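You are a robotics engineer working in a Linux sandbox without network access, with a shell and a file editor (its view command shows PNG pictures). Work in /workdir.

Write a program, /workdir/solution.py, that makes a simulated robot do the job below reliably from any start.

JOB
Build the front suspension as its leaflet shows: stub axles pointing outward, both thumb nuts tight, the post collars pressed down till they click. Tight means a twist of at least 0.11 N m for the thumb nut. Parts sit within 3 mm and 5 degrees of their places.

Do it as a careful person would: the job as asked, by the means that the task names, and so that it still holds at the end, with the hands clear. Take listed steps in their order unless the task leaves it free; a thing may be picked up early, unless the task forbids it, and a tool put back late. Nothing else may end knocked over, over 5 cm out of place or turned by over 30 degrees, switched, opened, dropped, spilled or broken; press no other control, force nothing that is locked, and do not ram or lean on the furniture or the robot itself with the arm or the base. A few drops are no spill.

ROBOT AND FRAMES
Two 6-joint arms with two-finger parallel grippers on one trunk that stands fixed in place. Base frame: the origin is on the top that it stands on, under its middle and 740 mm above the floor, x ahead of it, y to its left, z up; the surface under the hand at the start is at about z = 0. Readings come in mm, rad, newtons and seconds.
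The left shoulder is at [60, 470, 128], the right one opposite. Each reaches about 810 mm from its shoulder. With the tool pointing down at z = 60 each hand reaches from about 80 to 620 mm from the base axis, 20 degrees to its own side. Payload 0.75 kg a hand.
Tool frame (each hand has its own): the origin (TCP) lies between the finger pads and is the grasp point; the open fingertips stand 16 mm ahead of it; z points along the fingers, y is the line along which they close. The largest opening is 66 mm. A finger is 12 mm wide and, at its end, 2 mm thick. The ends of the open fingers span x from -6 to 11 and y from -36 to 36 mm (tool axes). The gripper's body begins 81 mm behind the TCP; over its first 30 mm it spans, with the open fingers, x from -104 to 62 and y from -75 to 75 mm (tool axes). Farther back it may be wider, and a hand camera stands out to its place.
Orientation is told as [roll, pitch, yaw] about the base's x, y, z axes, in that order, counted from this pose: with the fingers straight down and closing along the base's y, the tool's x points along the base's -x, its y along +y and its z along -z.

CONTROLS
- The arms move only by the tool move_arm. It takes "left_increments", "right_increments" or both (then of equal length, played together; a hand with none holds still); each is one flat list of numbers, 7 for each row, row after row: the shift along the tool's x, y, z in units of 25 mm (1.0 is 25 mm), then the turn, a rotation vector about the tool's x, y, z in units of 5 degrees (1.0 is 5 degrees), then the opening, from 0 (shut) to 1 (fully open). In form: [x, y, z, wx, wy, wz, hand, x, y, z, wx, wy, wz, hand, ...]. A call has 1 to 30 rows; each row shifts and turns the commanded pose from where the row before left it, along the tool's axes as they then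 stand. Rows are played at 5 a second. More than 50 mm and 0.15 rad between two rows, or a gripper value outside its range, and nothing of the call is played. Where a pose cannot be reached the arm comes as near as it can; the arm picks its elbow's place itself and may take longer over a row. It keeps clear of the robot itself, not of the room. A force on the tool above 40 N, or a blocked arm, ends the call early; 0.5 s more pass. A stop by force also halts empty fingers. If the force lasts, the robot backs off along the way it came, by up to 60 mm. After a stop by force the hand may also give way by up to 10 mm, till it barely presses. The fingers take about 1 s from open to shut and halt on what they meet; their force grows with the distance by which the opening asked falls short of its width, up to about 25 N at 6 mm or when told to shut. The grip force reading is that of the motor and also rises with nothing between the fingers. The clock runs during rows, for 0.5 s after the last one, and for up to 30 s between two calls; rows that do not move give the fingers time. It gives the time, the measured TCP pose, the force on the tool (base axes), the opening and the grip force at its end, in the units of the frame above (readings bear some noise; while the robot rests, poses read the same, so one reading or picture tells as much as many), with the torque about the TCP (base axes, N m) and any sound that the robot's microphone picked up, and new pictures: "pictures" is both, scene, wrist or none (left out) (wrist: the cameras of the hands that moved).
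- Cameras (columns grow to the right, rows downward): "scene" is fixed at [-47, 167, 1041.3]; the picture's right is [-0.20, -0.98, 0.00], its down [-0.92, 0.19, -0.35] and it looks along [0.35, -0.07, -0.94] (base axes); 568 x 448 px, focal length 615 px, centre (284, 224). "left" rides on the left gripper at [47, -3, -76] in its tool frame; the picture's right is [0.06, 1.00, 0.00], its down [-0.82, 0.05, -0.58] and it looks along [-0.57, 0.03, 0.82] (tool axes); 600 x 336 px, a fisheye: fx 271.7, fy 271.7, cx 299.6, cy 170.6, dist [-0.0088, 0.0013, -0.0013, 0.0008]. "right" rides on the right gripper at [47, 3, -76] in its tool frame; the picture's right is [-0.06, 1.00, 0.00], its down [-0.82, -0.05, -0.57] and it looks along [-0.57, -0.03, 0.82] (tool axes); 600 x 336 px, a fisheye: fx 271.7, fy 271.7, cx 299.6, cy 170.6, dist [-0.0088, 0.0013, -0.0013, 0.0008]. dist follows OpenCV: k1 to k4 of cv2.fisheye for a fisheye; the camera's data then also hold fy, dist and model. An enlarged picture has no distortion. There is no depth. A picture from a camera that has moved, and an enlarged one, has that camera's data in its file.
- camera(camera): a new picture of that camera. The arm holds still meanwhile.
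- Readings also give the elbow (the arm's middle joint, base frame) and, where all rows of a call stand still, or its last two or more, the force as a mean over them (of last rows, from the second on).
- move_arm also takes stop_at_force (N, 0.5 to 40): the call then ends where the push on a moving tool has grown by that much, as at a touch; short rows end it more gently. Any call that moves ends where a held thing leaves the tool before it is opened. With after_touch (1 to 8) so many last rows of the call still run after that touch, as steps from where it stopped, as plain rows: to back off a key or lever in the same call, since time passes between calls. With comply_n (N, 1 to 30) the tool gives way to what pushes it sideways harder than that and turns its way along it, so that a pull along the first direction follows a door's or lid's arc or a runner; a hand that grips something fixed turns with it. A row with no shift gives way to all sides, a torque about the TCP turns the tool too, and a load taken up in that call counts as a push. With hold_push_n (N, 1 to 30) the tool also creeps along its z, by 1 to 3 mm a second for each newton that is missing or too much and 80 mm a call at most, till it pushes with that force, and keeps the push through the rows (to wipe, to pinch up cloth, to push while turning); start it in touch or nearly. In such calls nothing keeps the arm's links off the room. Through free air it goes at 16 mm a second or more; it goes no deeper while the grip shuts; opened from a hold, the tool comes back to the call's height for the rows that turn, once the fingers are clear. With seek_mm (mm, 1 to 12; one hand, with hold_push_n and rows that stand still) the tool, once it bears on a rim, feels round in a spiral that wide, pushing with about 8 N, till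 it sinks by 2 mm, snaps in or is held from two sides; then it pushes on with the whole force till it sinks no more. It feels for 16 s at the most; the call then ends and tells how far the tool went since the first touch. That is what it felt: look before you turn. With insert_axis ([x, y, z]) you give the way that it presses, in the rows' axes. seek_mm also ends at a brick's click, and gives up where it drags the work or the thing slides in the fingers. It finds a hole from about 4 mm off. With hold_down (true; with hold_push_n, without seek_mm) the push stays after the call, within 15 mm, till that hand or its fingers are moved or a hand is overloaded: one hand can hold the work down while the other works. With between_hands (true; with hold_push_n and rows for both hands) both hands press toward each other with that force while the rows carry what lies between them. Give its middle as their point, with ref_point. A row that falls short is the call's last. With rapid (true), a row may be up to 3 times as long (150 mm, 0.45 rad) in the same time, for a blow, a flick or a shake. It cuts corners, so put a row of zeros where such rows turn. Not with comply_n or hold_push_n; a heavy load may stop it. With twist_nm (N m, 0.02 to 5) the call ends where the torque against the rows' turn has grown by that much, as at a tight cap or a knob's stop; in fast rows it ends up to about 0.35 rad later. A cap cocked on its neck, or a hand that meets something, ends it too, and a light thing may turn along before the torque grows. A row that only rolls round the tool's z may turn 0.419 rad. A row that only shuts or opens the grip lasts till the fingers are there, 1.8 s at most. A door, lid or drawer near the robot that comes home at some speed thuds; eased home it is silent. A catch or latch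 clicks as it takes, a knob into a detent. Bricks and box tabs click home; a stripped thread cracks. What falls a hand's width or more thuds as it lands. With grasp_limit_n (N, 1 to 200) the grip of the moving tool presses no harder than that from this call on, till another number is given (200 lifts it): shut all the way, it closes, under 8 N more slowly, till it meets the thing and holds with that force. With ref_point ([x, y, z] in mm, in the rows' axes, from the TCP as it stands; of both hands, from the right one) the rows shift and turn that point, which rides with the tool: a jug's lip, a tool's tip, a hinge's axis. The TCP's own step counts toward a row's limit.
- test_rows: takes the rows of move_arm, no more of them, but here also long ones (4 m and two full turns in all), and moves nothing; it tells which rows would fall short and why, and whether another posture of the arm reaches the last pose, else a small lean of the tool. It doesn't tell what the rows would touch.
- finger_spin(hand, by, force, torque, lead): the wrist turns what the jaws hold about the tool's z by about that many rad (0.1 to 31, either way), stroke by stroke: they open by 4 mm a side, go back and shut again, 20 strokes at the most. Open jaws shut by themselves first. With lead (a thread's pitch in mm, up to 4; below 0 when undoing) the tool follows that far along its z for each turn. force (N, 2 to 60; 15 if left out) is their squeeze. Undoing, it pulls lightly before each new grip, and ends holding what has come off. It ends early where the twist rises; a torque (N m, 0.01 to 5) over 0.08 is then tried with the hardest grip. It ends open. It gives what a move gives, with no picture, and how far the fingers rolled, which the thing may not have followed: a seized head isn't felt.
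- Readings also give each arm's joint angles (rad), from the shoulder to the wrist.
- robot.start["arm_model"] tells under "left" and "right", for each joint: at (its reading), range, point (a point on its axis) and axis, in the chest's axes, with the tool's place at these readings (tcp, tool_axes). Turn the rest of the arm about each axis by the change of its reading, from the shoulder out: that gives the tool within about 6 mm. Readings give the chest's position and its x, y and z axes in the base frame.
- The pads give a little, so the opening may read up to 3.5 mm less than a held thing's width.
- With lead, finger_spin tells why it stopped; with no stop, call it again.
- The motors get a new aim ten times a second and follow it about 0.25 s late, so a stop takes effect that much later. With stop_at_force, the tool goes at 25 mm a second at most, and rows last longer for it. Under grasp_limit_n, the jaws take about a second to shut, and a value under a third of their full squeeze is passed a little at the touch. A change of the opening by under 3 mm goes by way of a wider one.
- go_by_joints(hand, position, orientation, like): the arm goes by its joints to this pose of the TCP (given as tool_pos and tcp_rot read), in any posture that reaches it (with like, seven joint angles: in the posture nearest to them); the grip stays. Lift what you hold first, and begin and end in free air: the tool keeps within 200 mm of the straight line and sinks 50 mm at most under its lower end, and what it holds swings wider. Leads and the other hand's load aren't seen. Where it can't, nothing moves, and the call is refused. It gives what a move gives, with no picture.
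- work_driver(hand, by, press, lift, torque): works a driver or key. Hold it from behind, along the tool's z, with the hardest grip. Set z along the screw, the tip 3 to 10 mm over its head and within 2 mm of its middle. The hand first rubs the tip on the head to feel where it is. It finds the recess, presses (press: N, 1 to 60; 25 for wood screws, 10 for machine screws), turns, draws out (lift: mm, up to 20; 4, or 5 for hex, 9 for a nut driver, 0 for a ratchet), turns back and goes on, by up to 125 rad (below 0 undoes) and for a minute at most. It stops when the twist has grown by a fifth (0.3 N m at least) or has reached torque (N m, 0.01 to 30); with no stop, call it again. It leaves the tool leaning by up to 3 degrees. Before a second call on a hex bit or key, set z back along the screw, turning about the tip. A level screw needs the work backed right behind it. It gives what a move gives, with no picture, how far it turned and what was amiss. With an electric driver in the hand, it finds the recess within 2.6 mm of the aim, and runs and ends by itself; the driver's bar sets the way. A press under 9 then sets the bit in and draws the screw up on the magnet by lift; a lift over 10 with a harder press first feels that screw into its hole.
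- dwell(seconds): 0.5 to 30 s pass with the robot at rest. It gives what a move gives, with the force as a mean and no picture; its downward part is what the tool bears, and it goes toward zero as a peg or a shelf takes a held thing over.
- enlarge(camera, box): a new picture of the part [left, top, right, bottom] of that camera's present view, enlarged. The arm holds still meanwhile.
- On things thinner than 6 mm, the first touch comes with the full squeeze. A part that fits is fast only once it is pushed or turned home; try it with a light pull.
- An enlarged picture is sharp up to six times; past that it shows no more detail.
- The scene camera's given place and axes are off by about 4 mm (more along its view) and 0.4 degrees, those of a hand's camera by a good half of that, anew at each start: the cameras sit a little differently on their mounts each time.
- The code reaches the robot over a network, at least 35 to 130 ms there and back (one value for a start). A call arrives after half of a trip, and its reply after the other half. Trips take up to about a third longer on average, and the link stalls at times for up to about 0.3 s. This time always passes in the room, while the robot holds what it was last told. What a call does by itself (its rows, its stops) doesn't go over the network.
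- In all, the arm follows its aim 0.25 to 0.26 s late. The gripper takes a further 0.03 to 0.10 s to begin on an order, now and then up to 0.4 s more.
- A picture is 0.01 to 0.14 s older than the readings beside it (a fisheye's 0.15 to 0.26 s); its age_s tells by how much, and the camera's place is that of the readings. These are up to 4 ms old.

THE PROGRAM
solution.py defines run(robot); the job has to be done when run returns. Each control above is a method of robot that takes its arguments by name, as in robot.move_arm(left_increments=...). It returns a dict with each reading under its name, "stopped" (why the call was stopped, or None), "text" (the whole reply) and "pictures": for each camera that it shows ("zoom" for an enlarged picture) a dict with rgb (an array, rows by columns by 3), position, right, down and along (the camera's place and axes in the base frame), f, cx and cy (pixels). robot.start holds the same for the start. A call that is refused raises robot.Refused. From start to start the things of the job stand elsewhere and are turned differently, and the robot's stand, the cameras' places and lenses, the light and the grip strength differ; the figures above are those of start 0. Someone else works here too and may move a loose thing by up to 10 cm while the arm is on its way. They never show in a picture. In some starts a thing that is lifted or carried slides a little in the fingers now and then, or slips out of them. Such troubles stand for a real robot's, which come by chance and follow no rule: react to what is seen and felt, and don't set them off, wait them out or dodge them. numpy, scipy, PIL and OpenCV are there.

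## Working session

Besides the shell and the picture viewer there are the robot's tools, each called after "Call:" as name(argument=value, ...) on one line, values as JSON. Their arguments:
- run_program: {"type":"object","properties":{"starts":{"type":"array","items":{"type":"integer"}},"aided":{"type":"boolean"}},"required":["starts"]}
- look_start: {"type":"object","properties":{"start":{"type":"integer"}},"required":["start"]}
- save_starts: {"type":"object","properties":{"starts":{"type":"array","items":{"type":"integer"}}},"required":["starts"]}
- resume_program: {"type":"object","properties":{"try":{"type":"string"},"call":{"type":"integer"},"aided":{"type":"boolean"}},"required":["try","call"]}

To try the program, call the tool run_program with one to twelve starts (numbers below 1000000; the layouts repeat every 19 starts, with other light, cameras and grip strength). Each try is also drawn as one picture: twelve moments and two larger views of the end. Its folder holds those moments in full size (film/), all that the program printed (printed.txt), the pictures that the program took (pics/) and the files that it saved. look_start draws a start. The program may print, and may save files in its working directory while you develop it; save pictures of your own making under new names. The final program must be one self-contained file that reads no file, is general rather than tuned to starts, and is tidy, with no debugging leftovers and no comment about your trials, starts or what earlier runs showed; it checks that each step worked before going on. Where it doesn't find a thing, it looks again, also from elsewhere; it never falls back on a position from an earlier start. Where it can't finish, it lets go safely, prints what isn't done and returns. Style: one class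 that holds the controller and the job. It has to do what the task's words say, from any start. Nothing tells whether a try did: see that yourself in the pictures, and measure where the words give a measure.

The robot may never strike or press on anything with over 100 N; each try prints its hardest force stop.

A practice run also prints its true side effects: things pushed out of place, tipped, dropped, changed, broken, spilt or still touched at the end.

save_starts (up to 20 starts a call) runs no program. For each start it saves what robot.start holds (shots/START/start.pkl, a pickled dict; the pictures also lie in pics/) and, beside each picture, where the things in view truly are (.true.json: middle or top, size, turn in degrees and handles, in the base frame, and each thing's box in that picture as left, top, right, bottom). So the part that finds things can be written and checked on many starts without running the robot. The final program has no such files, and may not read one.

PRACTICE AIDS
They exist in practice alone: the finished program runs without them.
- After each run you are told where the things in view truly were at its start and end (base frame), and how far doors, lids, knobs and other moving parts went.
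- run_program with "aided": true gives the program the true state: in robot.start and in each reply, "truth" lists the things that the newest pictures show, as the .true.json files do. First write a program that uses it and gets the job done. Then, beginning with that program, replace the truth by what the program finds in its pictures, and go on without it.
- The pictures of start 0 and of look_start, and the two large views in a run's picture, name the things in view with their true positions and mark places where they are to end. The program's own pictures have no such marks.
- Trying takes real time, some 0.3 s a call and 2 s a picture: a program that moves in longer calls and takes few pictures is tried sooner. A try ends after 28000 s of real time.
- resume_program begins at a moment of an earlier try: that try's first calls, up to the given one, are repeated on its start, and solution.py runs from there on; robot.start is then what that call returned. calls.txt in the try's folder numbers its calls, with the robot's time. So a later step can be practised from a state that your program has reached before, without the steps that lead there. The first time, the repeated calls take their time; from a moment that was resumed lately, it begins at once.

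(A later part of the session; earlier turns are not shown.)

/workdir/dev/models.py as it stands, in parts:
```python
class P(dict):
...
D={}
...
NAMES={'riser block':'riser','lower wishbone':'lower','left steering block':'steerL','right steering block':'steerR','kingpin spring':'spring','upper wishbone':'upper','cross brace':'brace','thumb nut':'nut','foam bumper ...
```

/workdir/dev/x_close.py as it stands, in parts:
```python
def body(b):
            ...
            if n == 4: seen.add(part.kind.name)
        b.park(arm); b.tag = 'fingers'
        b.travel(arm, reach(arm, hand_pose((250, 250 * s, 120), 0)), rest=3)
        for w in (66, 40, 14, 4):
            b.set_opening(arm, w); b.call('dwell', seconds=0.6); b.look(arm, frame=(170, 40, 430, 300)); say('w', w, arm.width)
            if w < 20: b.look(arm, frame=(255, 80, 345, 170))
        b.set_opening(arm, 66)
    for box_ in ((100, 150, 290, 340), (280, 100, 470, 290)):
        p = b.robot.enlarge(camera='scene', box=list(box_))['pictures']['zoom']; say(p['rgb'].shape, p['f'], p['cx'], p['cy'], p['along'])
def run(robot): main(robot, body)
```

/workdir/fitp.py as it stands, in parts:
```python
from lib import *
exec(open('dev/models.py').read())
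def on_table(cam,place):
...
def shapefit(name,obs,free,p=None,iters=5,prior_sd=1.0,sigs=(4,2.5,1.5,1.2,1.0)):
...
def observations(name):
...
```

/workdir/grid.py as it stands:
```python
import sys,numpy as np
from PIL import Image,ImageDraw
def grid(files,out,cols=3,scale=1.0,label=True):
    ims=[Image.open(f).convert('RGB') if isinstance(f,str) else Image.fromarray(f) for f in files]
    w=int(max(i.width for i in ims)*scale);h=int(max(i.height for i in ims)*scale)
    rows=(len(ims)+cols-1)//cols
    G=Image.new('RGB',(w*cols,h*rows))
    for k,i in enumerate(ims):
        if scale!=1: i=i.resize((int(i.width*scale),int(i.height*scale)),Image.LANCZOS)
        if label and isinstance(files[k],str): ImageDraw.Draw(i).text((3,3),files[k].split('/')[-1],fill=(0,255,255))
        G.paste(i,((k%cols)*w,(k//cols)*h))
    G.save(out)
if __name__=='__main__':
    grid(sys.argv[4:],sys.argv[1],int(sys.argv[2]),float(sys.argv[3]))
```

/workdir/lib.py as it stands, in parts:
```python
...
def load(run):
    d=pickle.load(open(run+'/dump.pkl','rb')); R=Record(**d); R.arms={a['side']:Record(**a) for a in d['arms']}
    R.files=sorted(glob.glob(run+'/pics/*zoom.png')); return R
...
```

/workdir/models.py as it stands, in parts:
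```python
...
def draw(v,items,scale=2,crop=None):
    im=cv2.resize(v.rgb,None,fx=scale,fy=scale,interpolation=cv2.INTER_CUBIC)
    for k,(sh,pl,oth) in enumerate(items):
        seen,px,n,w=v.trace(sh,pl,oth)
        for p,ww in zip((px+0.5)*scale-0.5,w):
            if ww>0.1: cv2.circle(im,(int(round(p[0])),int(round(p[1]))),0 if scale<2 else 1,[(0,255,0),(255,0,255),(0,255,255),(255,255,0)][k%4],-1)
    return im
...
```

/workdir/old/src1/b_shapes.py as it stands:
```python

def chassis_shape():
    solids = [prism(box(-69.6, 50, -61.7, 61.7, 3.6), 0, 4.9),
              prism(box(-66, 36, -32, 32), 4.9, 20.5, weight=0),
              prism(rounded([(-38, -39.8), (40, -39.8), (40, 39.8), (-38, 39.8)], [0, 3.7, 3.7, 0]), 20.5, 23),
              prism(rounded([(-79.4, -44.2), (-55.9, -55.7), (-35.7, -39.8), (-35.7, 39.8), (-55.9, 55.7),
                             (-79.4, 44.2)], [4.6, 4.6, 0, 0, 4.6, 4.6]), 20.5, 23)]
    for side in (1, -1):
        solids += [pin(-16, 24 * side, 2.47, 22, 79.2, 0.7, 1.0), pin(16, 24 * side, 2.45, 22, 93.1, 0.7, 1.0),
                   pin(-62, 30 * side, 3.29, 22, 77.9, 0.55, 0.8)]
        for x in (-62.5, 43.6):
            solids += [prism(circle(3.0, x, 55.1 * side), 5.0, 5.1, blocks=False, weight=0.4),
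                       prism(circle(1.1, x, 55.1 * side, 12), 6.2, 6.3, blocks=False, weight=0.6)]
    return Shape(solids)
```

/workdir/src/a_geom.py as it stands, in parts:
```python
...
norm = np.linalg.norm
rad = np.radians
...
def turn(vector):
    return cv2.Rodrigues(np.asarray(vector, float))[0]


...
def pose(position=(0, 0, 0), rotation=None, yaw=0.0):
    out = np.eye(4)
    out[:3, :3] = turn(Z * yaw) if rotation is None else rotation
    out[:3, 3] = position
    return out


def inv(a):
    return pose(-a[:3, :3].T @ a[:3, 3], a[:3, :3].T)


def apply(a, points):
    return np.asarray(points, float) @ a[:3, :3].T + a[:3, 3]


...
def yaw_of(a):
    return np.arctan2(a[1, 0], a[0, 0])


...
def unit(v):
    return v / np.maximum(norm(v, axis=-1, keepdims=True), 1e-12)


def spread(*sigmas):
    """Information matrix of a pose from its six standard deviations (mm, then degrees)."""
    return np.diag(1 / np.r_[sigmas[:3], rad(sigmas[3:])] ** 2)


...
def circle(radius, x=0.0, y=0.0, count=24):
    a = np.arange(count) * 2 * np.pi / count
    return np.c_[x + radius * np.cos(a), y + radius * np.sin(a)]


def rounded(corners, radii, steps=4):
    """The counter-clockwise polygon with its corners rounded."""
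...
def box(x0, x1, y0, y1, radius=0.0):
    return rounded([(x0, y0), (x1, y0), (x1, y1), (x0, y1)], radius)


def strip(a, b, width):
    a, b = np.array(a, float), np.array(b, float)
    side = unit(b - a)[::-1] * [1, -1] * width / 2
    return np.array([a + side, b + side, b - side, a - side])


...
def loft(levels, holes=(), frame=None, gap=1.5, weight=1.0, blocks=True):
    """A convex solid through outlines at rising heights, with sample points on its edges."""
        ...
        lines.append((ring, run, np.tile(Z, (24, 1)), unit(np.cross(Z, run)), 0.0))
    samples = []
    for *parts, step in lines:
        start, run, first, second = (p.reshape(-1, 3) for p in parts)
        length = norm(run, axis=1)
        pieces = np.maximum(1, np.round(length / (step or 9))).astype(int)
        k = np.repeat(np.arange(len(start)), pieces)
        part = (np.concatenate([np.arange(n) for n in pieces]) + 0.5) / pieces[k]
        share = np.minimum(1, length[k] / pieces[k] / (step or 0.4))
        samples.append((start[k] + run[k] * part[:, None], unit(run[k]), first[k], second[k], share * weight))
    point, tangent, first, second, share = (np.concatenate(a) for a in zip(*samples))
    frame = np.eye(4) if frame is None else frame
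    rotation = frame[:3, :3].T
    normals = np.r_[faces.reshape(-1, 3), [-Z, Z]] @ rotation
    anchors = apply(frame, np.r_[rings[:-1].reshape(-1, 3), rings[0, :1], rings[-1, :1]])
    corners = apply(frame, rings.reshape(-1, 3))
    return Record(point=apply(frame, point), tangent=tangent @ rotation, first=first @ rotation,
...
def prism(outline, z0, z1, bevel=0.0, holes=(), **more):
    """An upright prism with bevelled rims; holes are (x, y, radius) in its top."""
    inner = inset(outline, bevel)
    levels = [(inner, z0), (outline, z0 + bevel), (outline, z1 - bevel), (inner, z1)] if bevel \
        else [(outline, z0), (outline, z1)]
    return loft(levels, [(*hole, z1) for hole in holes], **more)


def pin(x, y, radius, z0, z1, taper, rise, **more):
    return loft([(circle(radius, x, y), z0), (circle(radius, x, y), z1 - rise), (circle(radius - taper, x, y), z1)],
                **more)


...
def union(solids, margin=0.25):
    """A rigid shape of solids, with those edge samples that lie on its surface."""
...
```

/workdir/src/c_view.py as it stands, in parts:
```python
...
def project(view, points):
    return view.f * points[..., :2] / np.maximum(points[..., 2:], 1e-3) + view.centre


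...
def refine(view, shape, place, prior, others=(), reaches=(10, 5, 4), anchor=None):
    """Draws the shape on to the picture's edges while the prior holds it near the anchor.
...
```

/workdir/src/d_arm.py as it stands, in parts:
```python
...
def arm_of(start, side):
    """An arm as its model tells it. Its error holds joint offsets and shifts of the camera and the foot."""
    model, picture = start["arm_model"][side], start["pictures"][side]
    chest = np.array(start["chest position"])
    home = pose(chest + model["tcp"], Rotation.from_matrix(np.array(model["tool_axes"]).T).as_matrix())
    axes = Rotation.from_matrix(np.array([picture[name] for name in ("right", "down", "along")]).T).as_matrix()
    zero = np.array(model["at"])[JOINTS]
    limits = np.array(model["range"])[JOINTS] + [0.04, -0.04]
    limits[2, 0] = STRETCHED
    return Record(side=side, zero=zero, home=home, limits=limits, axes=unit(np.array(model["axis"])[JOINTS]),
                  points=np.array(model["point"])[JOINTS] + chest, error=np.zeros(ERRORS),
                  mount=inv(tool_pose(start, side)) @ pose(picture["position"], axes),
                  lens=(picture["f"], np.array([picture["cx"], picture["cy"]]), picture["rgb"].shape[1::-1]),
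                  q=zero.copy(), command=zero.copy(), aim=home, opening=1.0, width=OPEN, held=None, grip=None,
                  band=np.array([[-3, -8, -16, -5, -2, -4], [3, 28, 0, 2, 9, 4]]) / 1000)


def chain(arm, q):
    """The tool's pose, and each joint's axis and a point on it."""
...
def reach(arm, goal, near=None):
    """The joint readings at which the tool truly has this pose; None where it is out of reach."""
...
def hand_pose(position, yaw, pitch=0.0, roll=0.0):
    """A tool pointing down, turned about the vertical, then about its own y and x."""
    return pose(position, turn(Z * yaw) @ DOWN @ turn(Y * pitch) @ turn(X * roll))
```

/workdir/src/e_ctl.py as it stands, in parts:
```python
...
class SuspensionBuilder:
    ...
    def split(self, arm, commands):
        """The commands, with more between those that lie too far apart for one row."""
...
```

View /workdir/tmp/g.png

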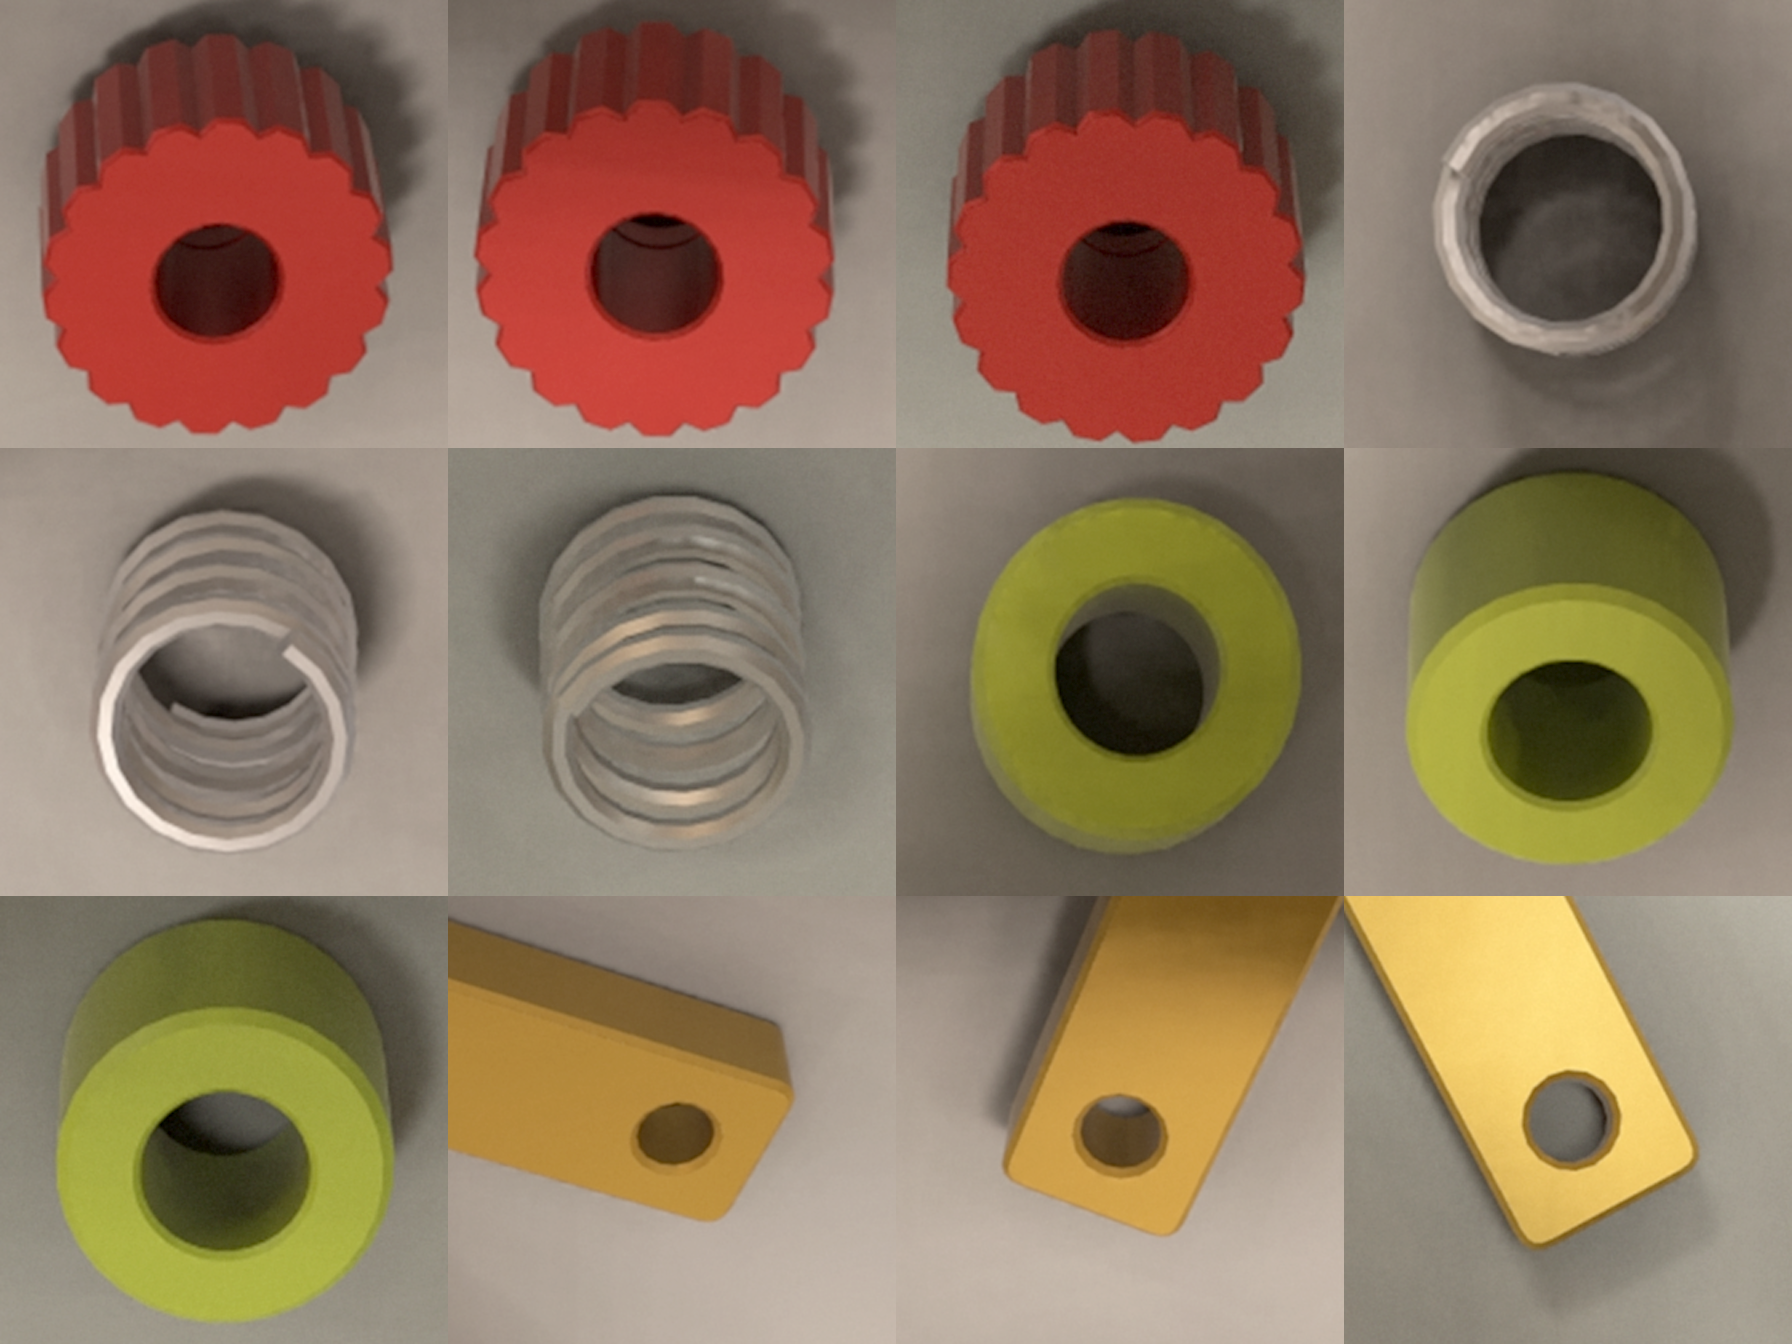

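```bash
cd /workdir; python - <<'EOF'
p='src/a_geom.py'; s=open(p).read()
s=s.replace('''    """An upright prism with bevelled rims; holes are (x, y, radius) in its top."""''','''    """An upright prism with bevelled rims; holes are (x, y, radius), with a chamfer at the top."""''')
s=s.replace('''    return loft(levels, [(*hole, z1) for hole in holes], **more)''','''    return loft(levels, [(x, y, radius + out, z1 - 0.4 + out) for x, y, radius in holes for out in (0, 0.4)], **more)''')
s=s.replace("step or 0.4))","step or 0.6))")
open(p,'w').write(s)
p='dev/models.py'; s=open(p).read()
s+='''
def m_spring(p, hand=1):
    a=np.linspace(0,2*np.pi*p.n,57); pts=np.c_[p.R*np.cos(a),hand*p.R*np.sin(a),np.linspace(p.z0,p.z1,57)]
    segs=[]
    for A,Bq in zip(pts,pts[1:]):
        t=unit(Bq-A); o=unit(np.cross(t,Z)); fr=pose(A,np.c_[o,np.cross(t,o),t])
        s=prism(circle(p.w,count=6),0,norm(Bq-A),frame=fr,blocks=False,gap=1.0)
        s.weight=s.weight*(np.abs(s.tangent@t)>.9); segs.append(s)
    sh=union(segs); sh.crease[:]=False; sh.blocking=[(-1,prism(circle(6),0,12))]; return sh
D['helix']=m_spring,P(R=5.45,w=.5,z0=.5,z1=11.5,n=3.5)
'''
open(p,'w').write(s)
EOF
cat > fitp2.py <<'EOF'
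from fitp import *
from grid import grid
ims=[]
obs=observations('spring')
best=None
for hand in (1,-1):
  for n in (3,3.5,4,4.5,5):
    sh=m_spring(P(D['helix'][1],n=n),hand); F=[]
    for o in obs:
        v=o['v']; w=v.camera@o['pl']
        F.append(max((refine(v,sh,inv(v.camera)@pose(w[:3,3]*[1,1,0],yaw=y),spread(2,2,.4,.2,.2,15),v.fingers,(8,5)) for y in rad(np.arange(0,360,30))),key=lambda f:f.quality))
    q=np.array([f.quality for f in F]); print(hand,n,q,np.degrees([yaw_of(o['v'].camera@f.place) for o,f in zip(obs,F)]).round())
    if best is None or q.mean()>best[0]: best=q.mean(),hand,n,F
_,hand,n,F=best
for o,f in zip(obs,F): o['pl']=f.place; o['mk']=mk=(lambda p:m_spring(p,hand)) if o is obs[0] else mk
p=shapefit('helix',obs,'R w z0 z1 n'.split(),P(D['helix'][1],n=n),iters=6,sigs=(2,1.5,1.2))
for k in (0,1,2,3,5,6):
    o=obs[k]; v=o['v']; c=project(v,apply(o['pl'],(0,0,6))).astype(int); c=np.clip(c,140,460)*2
    ims.append(draw(v,[(o['mk'](p),o['pl'])],2)[c[1]-280:c[1]+280,c[0]-280:c[0]+280])
grid(ims,'tmp/g.png',3,1)
for name,free,ini in (('riser','l w r h hr hx',dict(bv=.4)),('brace','l w r h hr hx',dict(bv=.4,r=5.3)),('plate','l w r h hr hx',dict(bv=.4,r=7,hr=3.6)),('collar','r h bv hr',dict(r=7.5,hr=3.6)),('nut','r z0 h hr',dict(r=7.7)),
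   ('upper','l w h hr hx k kr',dict(e=8,e0=7,e1=7)),('lower','l w h hr hx k kr kz',dict(e=8,e0=7,e1=7))):
    obs=observations(name); shapefit(name,obs,free.split(),P(D[name][1],**ini),iters=6,sigs=(2,1.5,1.2,1))
EOF
export OMP_NUM_THREADS=1 OPENBLAS_NUM_THREADS=1; time python fitp2.py
```

```text
1 3 [0.43 0.4  0.37 0.4  0.41 0.39 0.39 0.4 ] [  94.   89.  -57.  123.   90. -149. -123.  118.]
1 3.5 [0.42 0.38 0.35 0.41 0.44 0.34 0.34 0.41] [ -89.  179.  -96.   94.   64. -149.  -87.   26.]
1 4 [0.41 0.41 0.38 0.4  0.43 0.34 0.38 0.39] [ 121. -151.   90.   -2. -151.  -64. -119.  146.]
1 4.5 [0.38 0.37 0.36 0.38 0.39 0.31 0.33 0.34] [-58. 121. 119. 117.  89. 125. 148.  93.]
1 5 [0.36 0.35 0.3  0.37 0.36 0.29 0.32 0.33] [-149.  120. -119.   60.  -58.   28.  -30.  179.]
-1 3 [0.43 0.36 0.37 0.42 0.38 0.34 0.34 0.38] [ -29. -121.   84.  -94. -151.  -57.   31.  -85.]
-1 3.5 [0.4  0.34 0.36 0.39 0.41 0.33 0.33 0.37] [-180.    3. -146.  -36.  -88.   86.   65.   93.]
-1 4 [0.39 0.37 0.35 0.37 0.42 0.33 0.33 0.37] [ -60.  123. -115.   24.    1. -148.   59. -114.]
-1 4.5 [0.37 0.35 0.35 0.37 0.37 0.31 0.34 0.33] [-118. -150. -150. -149.  151.  -30. -179. -149.]
-1 5 [0.36 0.35 0.33 0.38 0.34 0.29 0.31 0.31] [ -61.   29.  -91.  146. -148.   61. -152. -150.]
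helix Q [0.42 0.4  0.35 0.43 0.41 0.39 0.38 0.39] z [ 0.38 -0.03 -0.13  0.02  0.08 -0.19 -0.09  0.29]
   R=5.51(±0.03), w=0.51(±0.00), z0=0.32(±0.72), z1=11.26(±0.67), n=2.99(±0.00)
riser Q [0.69 0.77 0.76 0.7  0.7  0.86 0.74 0.67 0.75] z [ 0.64  0.47  0.13  0.25  0.32  0.11  0.14  0.07 -0.15]
   l=22.86(±0.03), w=6.96(±0.01), r=1.73(±0.03), h=8.12(±0.03), hr=2.90(±0.01), hx=15.92(±0.02)
brace Q [0.6  0.71 0.83 0.66 0.69 0.77 0.75] z [ 0.32 -0.34  0.18 -0.12  0.03 -0.11 -0.  ]
   l=32.98(±0.05), w=8.01(±0.01), r=5.28(±0.04), h=8.04(±0.04), hr=2.90(±0.01), hx=24.02(±0.03)
plate Q [0.77 0.72 0.83 0.75 0.84 0.68 0.82 0.69] z [-0.28 -0.17  0.08 -0.03 -0.25  0.18 -0.26 -0.07]
   l=42.07(±0.05), w=10.08(±0.01), r=7.10(±0.04), h=7.69(±0.04), hr=3.77(±0.01), hx=30.04(±0.04)
collar Q [0.67 0.75 0.72 0.69 0.71 0.71 0.66 0.72] z [ 0.06  0.03  0.29 -0.01 -0.18 -0.09 -0.36 -0.05]
   r=7.52(±0.01), h=10.01(±0.03), bv=0.51(±0.01), hr=3.76(±0.01)
nut Q [0.39 0.46 0.38 0.37 0.3  0.4  0.39 0.37] z [ 0.1  -0.14  0.19  0.06  0.08  0.01  0.   -0.07]
   r=8.01(±0.04), z0=0.79(±0.71), h=9.46(±0.67), hr=2.84(±0.02)
upper Q [0.58 0.61 0.64 0.69 0.65 0.66 0.68 0.65] z [-0.67 -0.44 -0.22 -0.26 -0.59 -0.5  -0.48 -0.48]
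   l=23.15(±0.01), w=7.07(±0.01), h=7.72(±0.03), hr=2.74(±0.01), hx=16.07(±0.01), k=58.38(±0.02), kr=2.52(±0.01)
lower Q [0.65 0.64 0.66 0.63 0.62 0.65 0.61 0.69] z [-0.72 -0.8  -0.19 -0.53 -0.61 -0.66 -0.94 -0.73]
   l=23.06(±0.01), w=7.01(±0.01), h=34.94(±0.05), hr=2.89(±0.01), hx=16.11(±0.02), k=58.42(±0.03), kr=1.97(±0.01), kz=45.02(±0.08)
real	0m18.187s
user	0m17.289s
sys	0m0.920s
```

View /workdir/tmp/g.png

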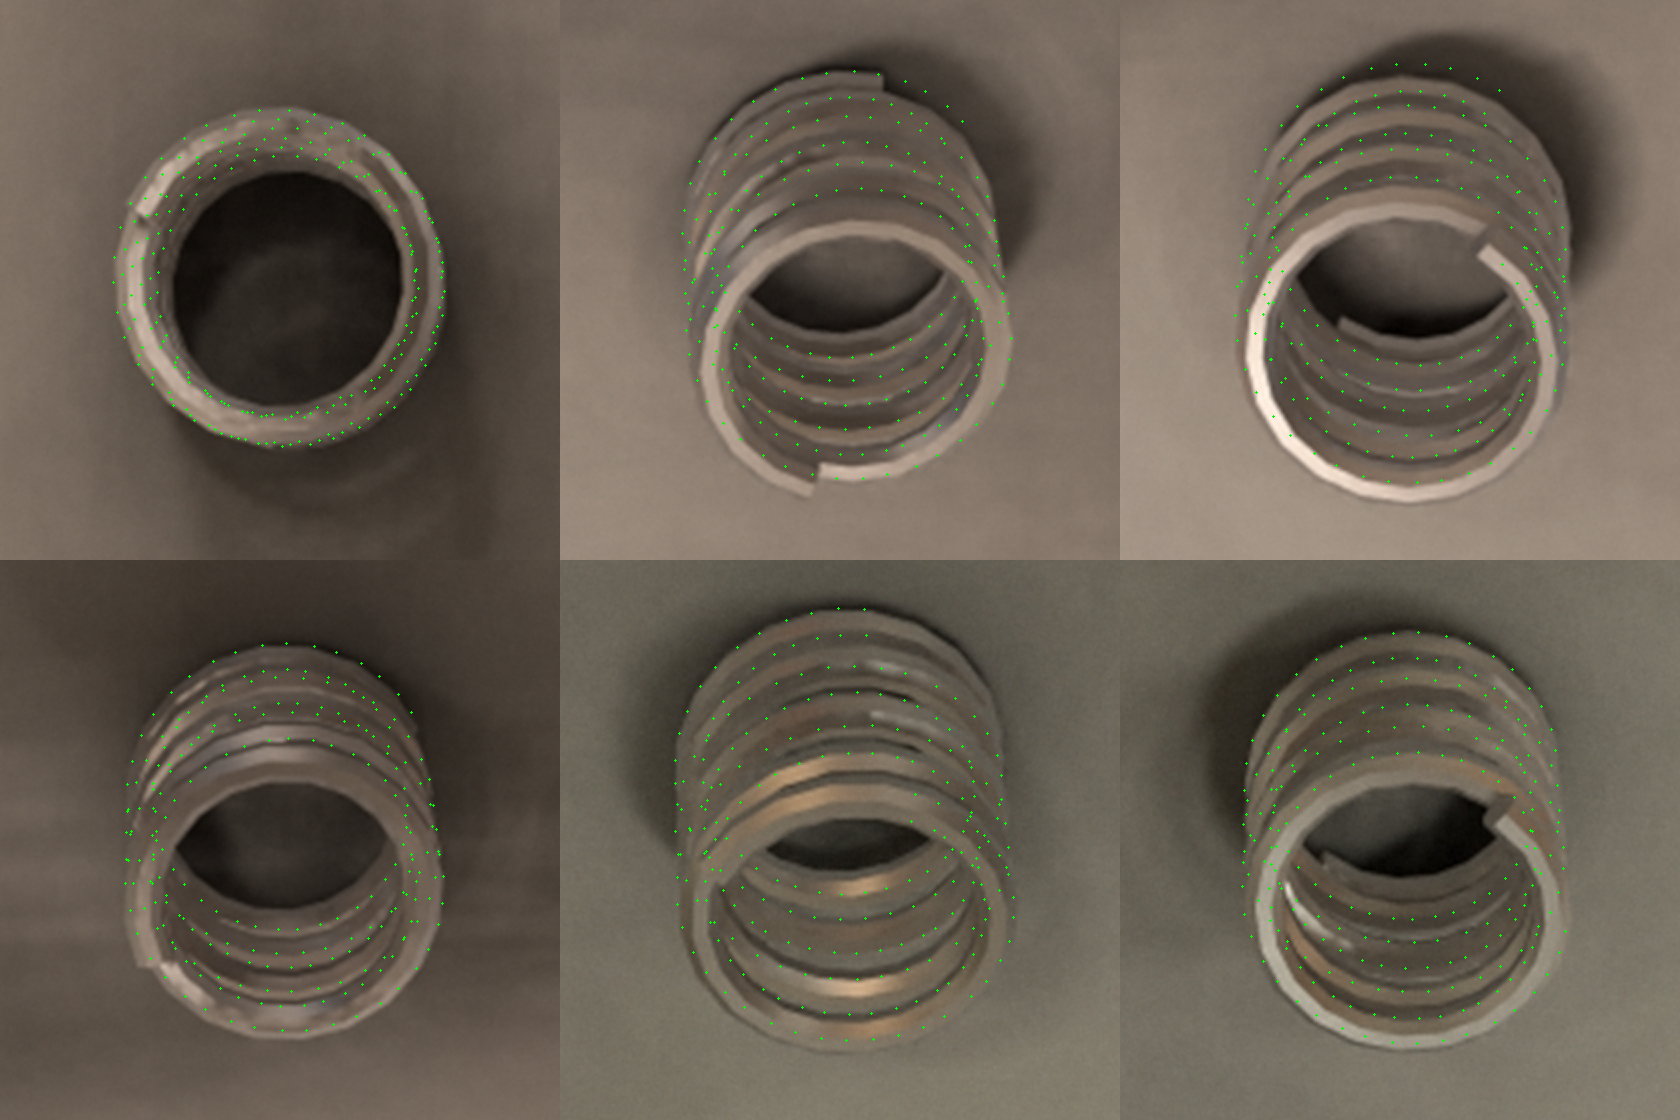

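```bash
cd /workdir; cat > fitp2.py <<'EOF'
from fitp import *
for name,inis in (('nut',[dict(r=7.8,z0=h-8.8,h=h,hr=2.85) for h in (10,10.5,11,11.5)]),('spring',[dict(r=5.96,h=h,hr=4.3) for h in (10.5,11,11.5,12)])):
    obs=observations(name)
    for ini in inis:
        sh=D[name][0](P(D[name][1],**ini)); W=[];Q=[]
        for o in obs:
            f=refine(o['v'],sh,o['pl'],spread(20,20,.3,.2,.2,1),o['v'].fingers,(10,7,5)); W.append((o['v'].camera@f.place)[:2,3]);Q.append(f.quality)
        W=np.array(W).reshape(2,4,2); print(name,ini,np.sqrt(((W-W.mean(1,keepdims=True))**2).sum(2).mean()).round(2),np.mean(Q).round(2))
im=np.full((1000,760,3),255,np.uint8); f=lambda x,y:(int(x+60),int(520-y))
for x in range(0,700,100): cv2.line(im,f(x,-480),f(x,520),(220,220,220))
for y in range(-400,501,100): cv2.line(im,f(-60,y),f(700,y),(220,220,220))
for s in range(19):
    T={}
    for c in ('scene','left','right'):
        for t in json.load(open(f'shots/{s}/pics/000_{c}.true.json'))['things']: T[tuple(t['centre'])]=t
    for t in T.values():
        if t['name'] in NAMES: cv2.circle(im,f(*t['centre'][:2]),int(max(t['size'][:2])/8)+1,(200,0,0),1)
        else: print(s,t['name'],t['centre'],t['size'])
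for y in (470,-470,0): cv2.circle(im,f(60*(y!=0),y),50,(0,0,0))
for y in (470,-470): cv2.circle(im,f(60,y),595,(0,150,0))
Image.fromarray(np.rot90(im)).save('tmp/g.png')
EOF
export OMP_NUM_THREADS=1 OPENBLAS_NUM_THREADS=1; python fitp2.py
```

```text
nut {'r': 7.8, 'z0': 1.1999999999999993, 'h': 10, 'hr': 2.85} 0.18 0.29
nut {'r': 7.8, 'z0': 1.6999999999999993, 'h': 10.5, 'hr': 2.85} 0.35 0.33
nut {'r': 7.8, 'z0': 2.1999999999999993, 'h': 11, 'hr': 2.85} 0.55 0.35
nut {'r': 7.8, 'z0': 2.6999999999999993, 'h': 11.5, 'hr': 2.85} 0.75 0.37
spring {'r': 5.96, 'h': 10.5, 'hr': 4.3} 0.32 0.47
spring {'r': 5.96, 'h': 11, 'hr': 4.3} 0.29 0.45
spring {'r': 5.96, 'h': 11.5, 'hr': 4.3} 0.3 0.41
spring {'r': 5.96, 'h': 12, 'hr': 4.3} 0.49 0.38
8 scrap tray [247.0, -455.0, 13.0] [110.0, 100.0, 25.0]
```

View /workdir/tmp/g.png

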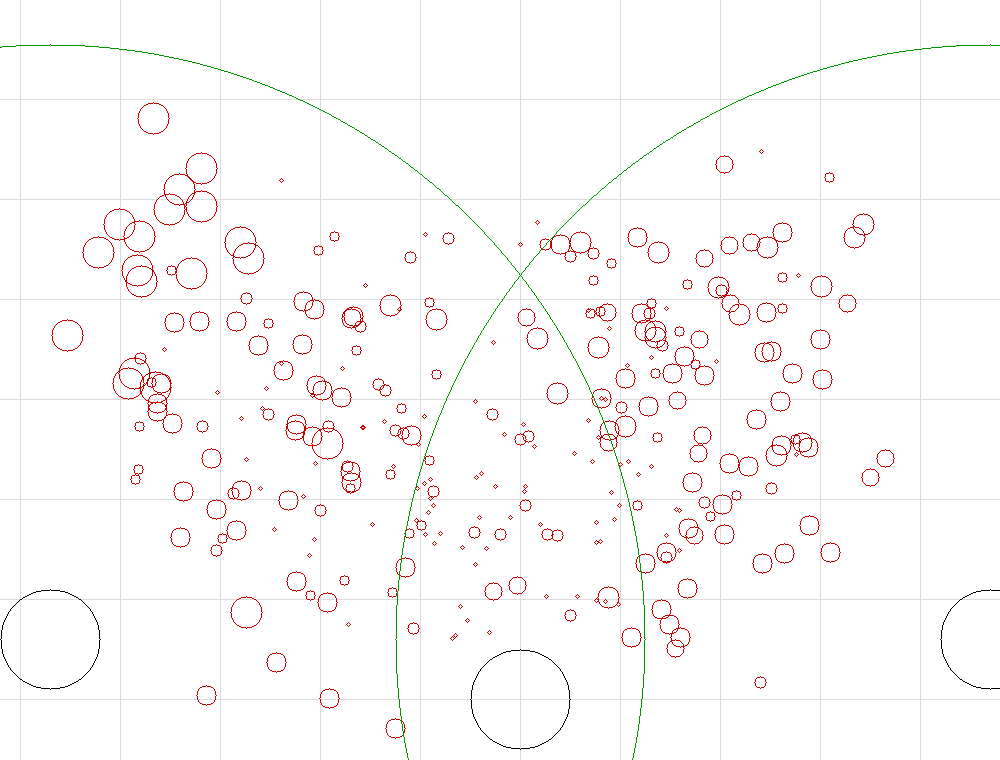

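```bash
cd /workdir; cat >> src/b_shapes.py <<'EOF'
def bar_shape(length, width, radius, span, bore):
    return union([prism(box(-length / 2, length / 2, -width / 2, width / 2, radius), 0, 8, 0.4,
                        [(x, 0, bore) for x in (-span / 2, span / 2)])])


def wishbone_shape(height, kingpin):
    solids = [prism(box(-23, 23, -7, 7, 2), 0, height, 0.4, [(-16, 0, 2.85), (16, 0, 2.85)]),
              prism(box(-8, 8, 51, 65, 3.7), 0, 8, 0.4, [] if kingpin else [(0, 58, 2.5)])]
    solids += [prism(strip((18.85 * side, 3), (3.3 * side, 54), 7.3), 0, 7.9) for side in (1, -1)]
    return union(solids + [pin(0, 58, 2, 7, 45, 0.6, 1)] * kingpin)


def steering_shape(side):
    axle = pose((0, 0, 6.9), turn(-side * np.pi / 2 * X))
    return union([prism(box(-7, 7, -7, 7, 1.9), 0, 14, 0.4, gap=1), prism(circle(3.6), 13, 16.8, 0.4, [(0, 0, 2.3)], gap=1),
                  prism(circle(4.9), 6, 9, frame=axle, gap=1), prism(circle(2.5), 7, 26, 0.3, frame=axle, gap=1),
                  prism(rounded(strip((3, 0.77 * side), (30, -6 * side), 8), [0, 1.5, 1.5, 0]), 0, 5, 0.4, gap=1),
                  loft([(circle(2.55 * np.cos(a), 26, -5 * side, 12), 9.6 + 2.55 * np.sin(a))
                        for a in rad(np.arange(-75, 76, 25))], weight=0.4)])


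def ring_shape(radius, bore, z0, z1, bevel=0.0):
    return union([prism(circle(radius, count=36), z0, z1, bevel, [(0, 0, bore)], gap=1)])


def foam_shape():
    outline = rounded([(-24.1, 33.8), (-24.1, -33.8), (-4.4, -62), (18.2, -64.3), (18.2, 64.3), (-4.4, 62)],
                      [21.6, 21.6, 17.5, 7.4, 7.4, 17.5])
    return union([prism(outline, 0, 21.8, 0.5, [(0, -30, 3.7), (0, 30, 3.7)], gap=2.5)])


def kind(name, shape, likeness, width, tips, across=90, middle=0.0):
    """A kind of part that looks the same after a turn by likeness (degrees; 0 if it is round).

    It is gripped over this width, along the direction across, with the fingertips so high above its foot.
    """
    return Record(name=name, shape=shape, likeness=likeness, width=width, tips=tips, across=rad(across), middle=middle)


RISER = kind("riser block", bar_shape(46, 14, 1.8, 32, 2.9), 180, 14, 1.5)
LOWER = kind("lower wishbone", wishbone_shape(35, True), 360, 14, 22)
STEERING = {1: kind("left steering block", steering_shape(1), 360, 14, 7, across=0),
            -1: kind("right steering block", steering_shape(-1), 360, 14, 7, across=0)}
SPRING = kind("kingpin spring", ring_shape(6, 4.3, 0, 11), 0, 12, 3)
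UPPER = kind("upper wishbone", wishbone_shape(8, False), 360, 14, 1.5)
BRACE = kind("cross brace", bar_shape(66, 16, 5.3, 48, 2.9), 180, 16, 1.5)
NUT = kind("thumb nut", ring_shape(8, 2.85, 1, 9.8), 0, 15, 3)
FOAM = kind("foam bumper", foam_shape(), 360, 42, 12, across=0, middle=-3)
PLATE = kind("bumper plate", bar_shape(84, 20, 7, 60, 3.75), 180, 20, 1.5)
COLLAR = kind("post collar", ring_shape(7.5, 3.75, 0, 10, 0.5), 0, 14, 2.5)
KINDS = [RISER, LOWER, *STEERING.values(), SPRING, UPPER, BRACE, NUT, FOAM, PLATE, COLLAR]


EOF
python - <<'EOF'
from lib import *
st=pickle.load(open('shots/0/start.pkl','rb')); a=arm_of(st,'left')
for x,y in ((160,340),(5,315),(150,305),(207,385),(87,273)):
  for z in (17,60,100,150):
    q=reach(a,hand_pose((x,y,z),0)); print((x,y,z),None if q is None else (np.degrees(q[:3]),chain(a,q)[2][2]))
EOF
```

```text
(160, 340, 17) (array([ 52.41, -19.97, 155.36]), array([ 31.6 , 507.  , 430.41]))
(160, 340, 60) (array([ 52.41, -28.15, 150.58]), array([  5.66, 540.71, 420.71]))
(160, 340, 100) (array([ 52.41, -33.13, 145.07]), array([ -9.64, 560.58, 411.87]))
(160, 340, 150) (array([ 52.41, -36.54, 137.06]), array([-19.81, 573.79, 404.58]))
(5, 315, 17) (array([109.5, -19.9, 155.3]), array([ 75.4 , 513.61, 430.47]))
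(5, 315, 60) (array([109.5 , -28.07, 150.53]), array([ 89.6 , 553.69, 420.84]))
(5, 315, 100) (array([109.5 , -33.05, 145.02]), array([ 97.98, 577.34, 412.03]))
(5, 315, 150) (array([109.5 , -36.47, 137.02]), array([103.55, 593.09, 404.76]))
(150, 305, 17) (array([ 61.37, -14.89, 151.09]), array([ 50.59, 487.32, 433.35]))
(150, 305, 60) (array([ 61.37, -22.61, 146.69]), array([ 31.04, 523.14, 427.95]))
(150, 305, 100) (array([ 61.37, -27.57, 141.52]), array([ 18.73, 545.7 , 421.6 ]))
(150, 305, 150) (array([ 61.37, -31.23, 133.88]), array([  9.84, 561.98, 415.51]))
(207, 385, 17) (array([ 30.04, -18.69, 154.34]), array([ 25.57, 490.  , 431.38]))
(207, 385, 60) (array([ 30.04, -26.76, 149.66]), array([-10.94, 511.12, 422.8 ]))
(207, 385, 100) (array([ 30.04, -31.75, 144.23]), array([-32.86, 523.8 , 414.55]))
(207, 385, 150) (array([ 30.04, -35.23, 136.32]), array([-47.76, 532.41, 407.51]))
(87, 273, 17) (array([ 82.17, -12.76, 149.1 ]), array([ 58.87, 478.25, 433.87]))
(87, 273, 60) (array([ 82.17, -20.26, 144.85]), array([ 53.45, 517.7 , 430.18]))
(87, 273, 100) (array([ 82.17, -25.17, 139.82]), array([ 49.95, 543.18, 424.95]))
(87, 273, 150) (array([ 82.17, -28.9 , 132.34]), array([ 47.34, 562.13, 419.53]))
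```

```bash
cd /workdir; cat > tmp/wall.py <<'EOF'
import sys; sys.path.insert(0,'/workdir')
from lib import *
from grid import grid
ims=[]
for s in range(19):
    T={}
    for c in ('scene','left','right'):
        for t in json.load(open(f'shots/{s}/pics/000_{c}.true.json'))['things']: T[tuple(t['centre'])]=t
    near=[(t['name'],t['centre'][:2],t['yaw']) for t in T.values() if np.hypot(t['centre'][0]-60,abs(t['centre'][1])-470)<225]
    print(s,near)
    st=pickle.load(open(f'shots/{s}/start.pkl','rb')); tiles=[]
    for c in ('scene','left'):
        p=st['pictures'][c]; Rm=np.array([p['right'],p['down'],p['along']])
        xs,ys=np.meshgrid(np.arange(700,-200,-4.),np.arange(800,300,-4.),indexing='ij')
        L=(np.stack([xs,ys,0*xs],-1)-p['position'])@Rm.T
        if c=='scene': uv=p['f']*L[...,:2]/L[...,2:]
        else: uv=p['f']*unit(L[...,:2])*np.arctan2(norm(L[...,:2],axis=-1),L[...,2])[...,None]
        im=cv2.remap(p['rgb'],(uv+[p['cx'],p['cy']]).astype(np.float32),None,cv2.INTER_LINEAR); im=(255*(im/255.)**.6).astype(np.uint8)
        for y in (500,600,700): im[::4,(800-y)//4]=(0,255,0)
        tiles.append(im)
    im=np.hstack(tiles); cv2.putText(im,str(s),(2,14),0,.5,(255,255,0)); ims.append(im)
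grid(ims,'tmp/g.png',7,1.1)
EOF
python tmp/wall.py
```

```text
0 []
1 []
2 []
3 [('lower wishbone', [190.0, 304.0], 120.0)]
4 []
5 [('lower wishbone', [169.0, 284.0], -168.0)]
6 []
7 []
8 [('lower wishbone', [147.0, -310.0], -123.0), ('scrap tray', [247.0, -455.0], -87.0)]
9 [('cross brace', [241.0, -365.0], -12.0)]
10 [('lower wishbone', [208.0, 337.0], 118.0)]
11 [('left steering block', [220.0, 385.0], 85.0)]
12 [('lower wishbone', [162.0, 340.0], 136.0)]
13 [('cross brace', [222.0, -350.0], 93.0), ('foam bumper', [87.0, 274.0], 74.0)]
14 []
15 []
16 [('left steering block', [230.0, 382.0], -46.0)]
17 [('left steering block', [161.0, 298.0], 106.0), ('lower wishbone', [174.0, -289.0], -175.0)]
18 [('riser block', [149.0, 304.0], 66.0), ('lower wishbone', [4.0, 314.0], 177.0), ('lower wishbone', [146.0, -264.0], 21.0)]
```

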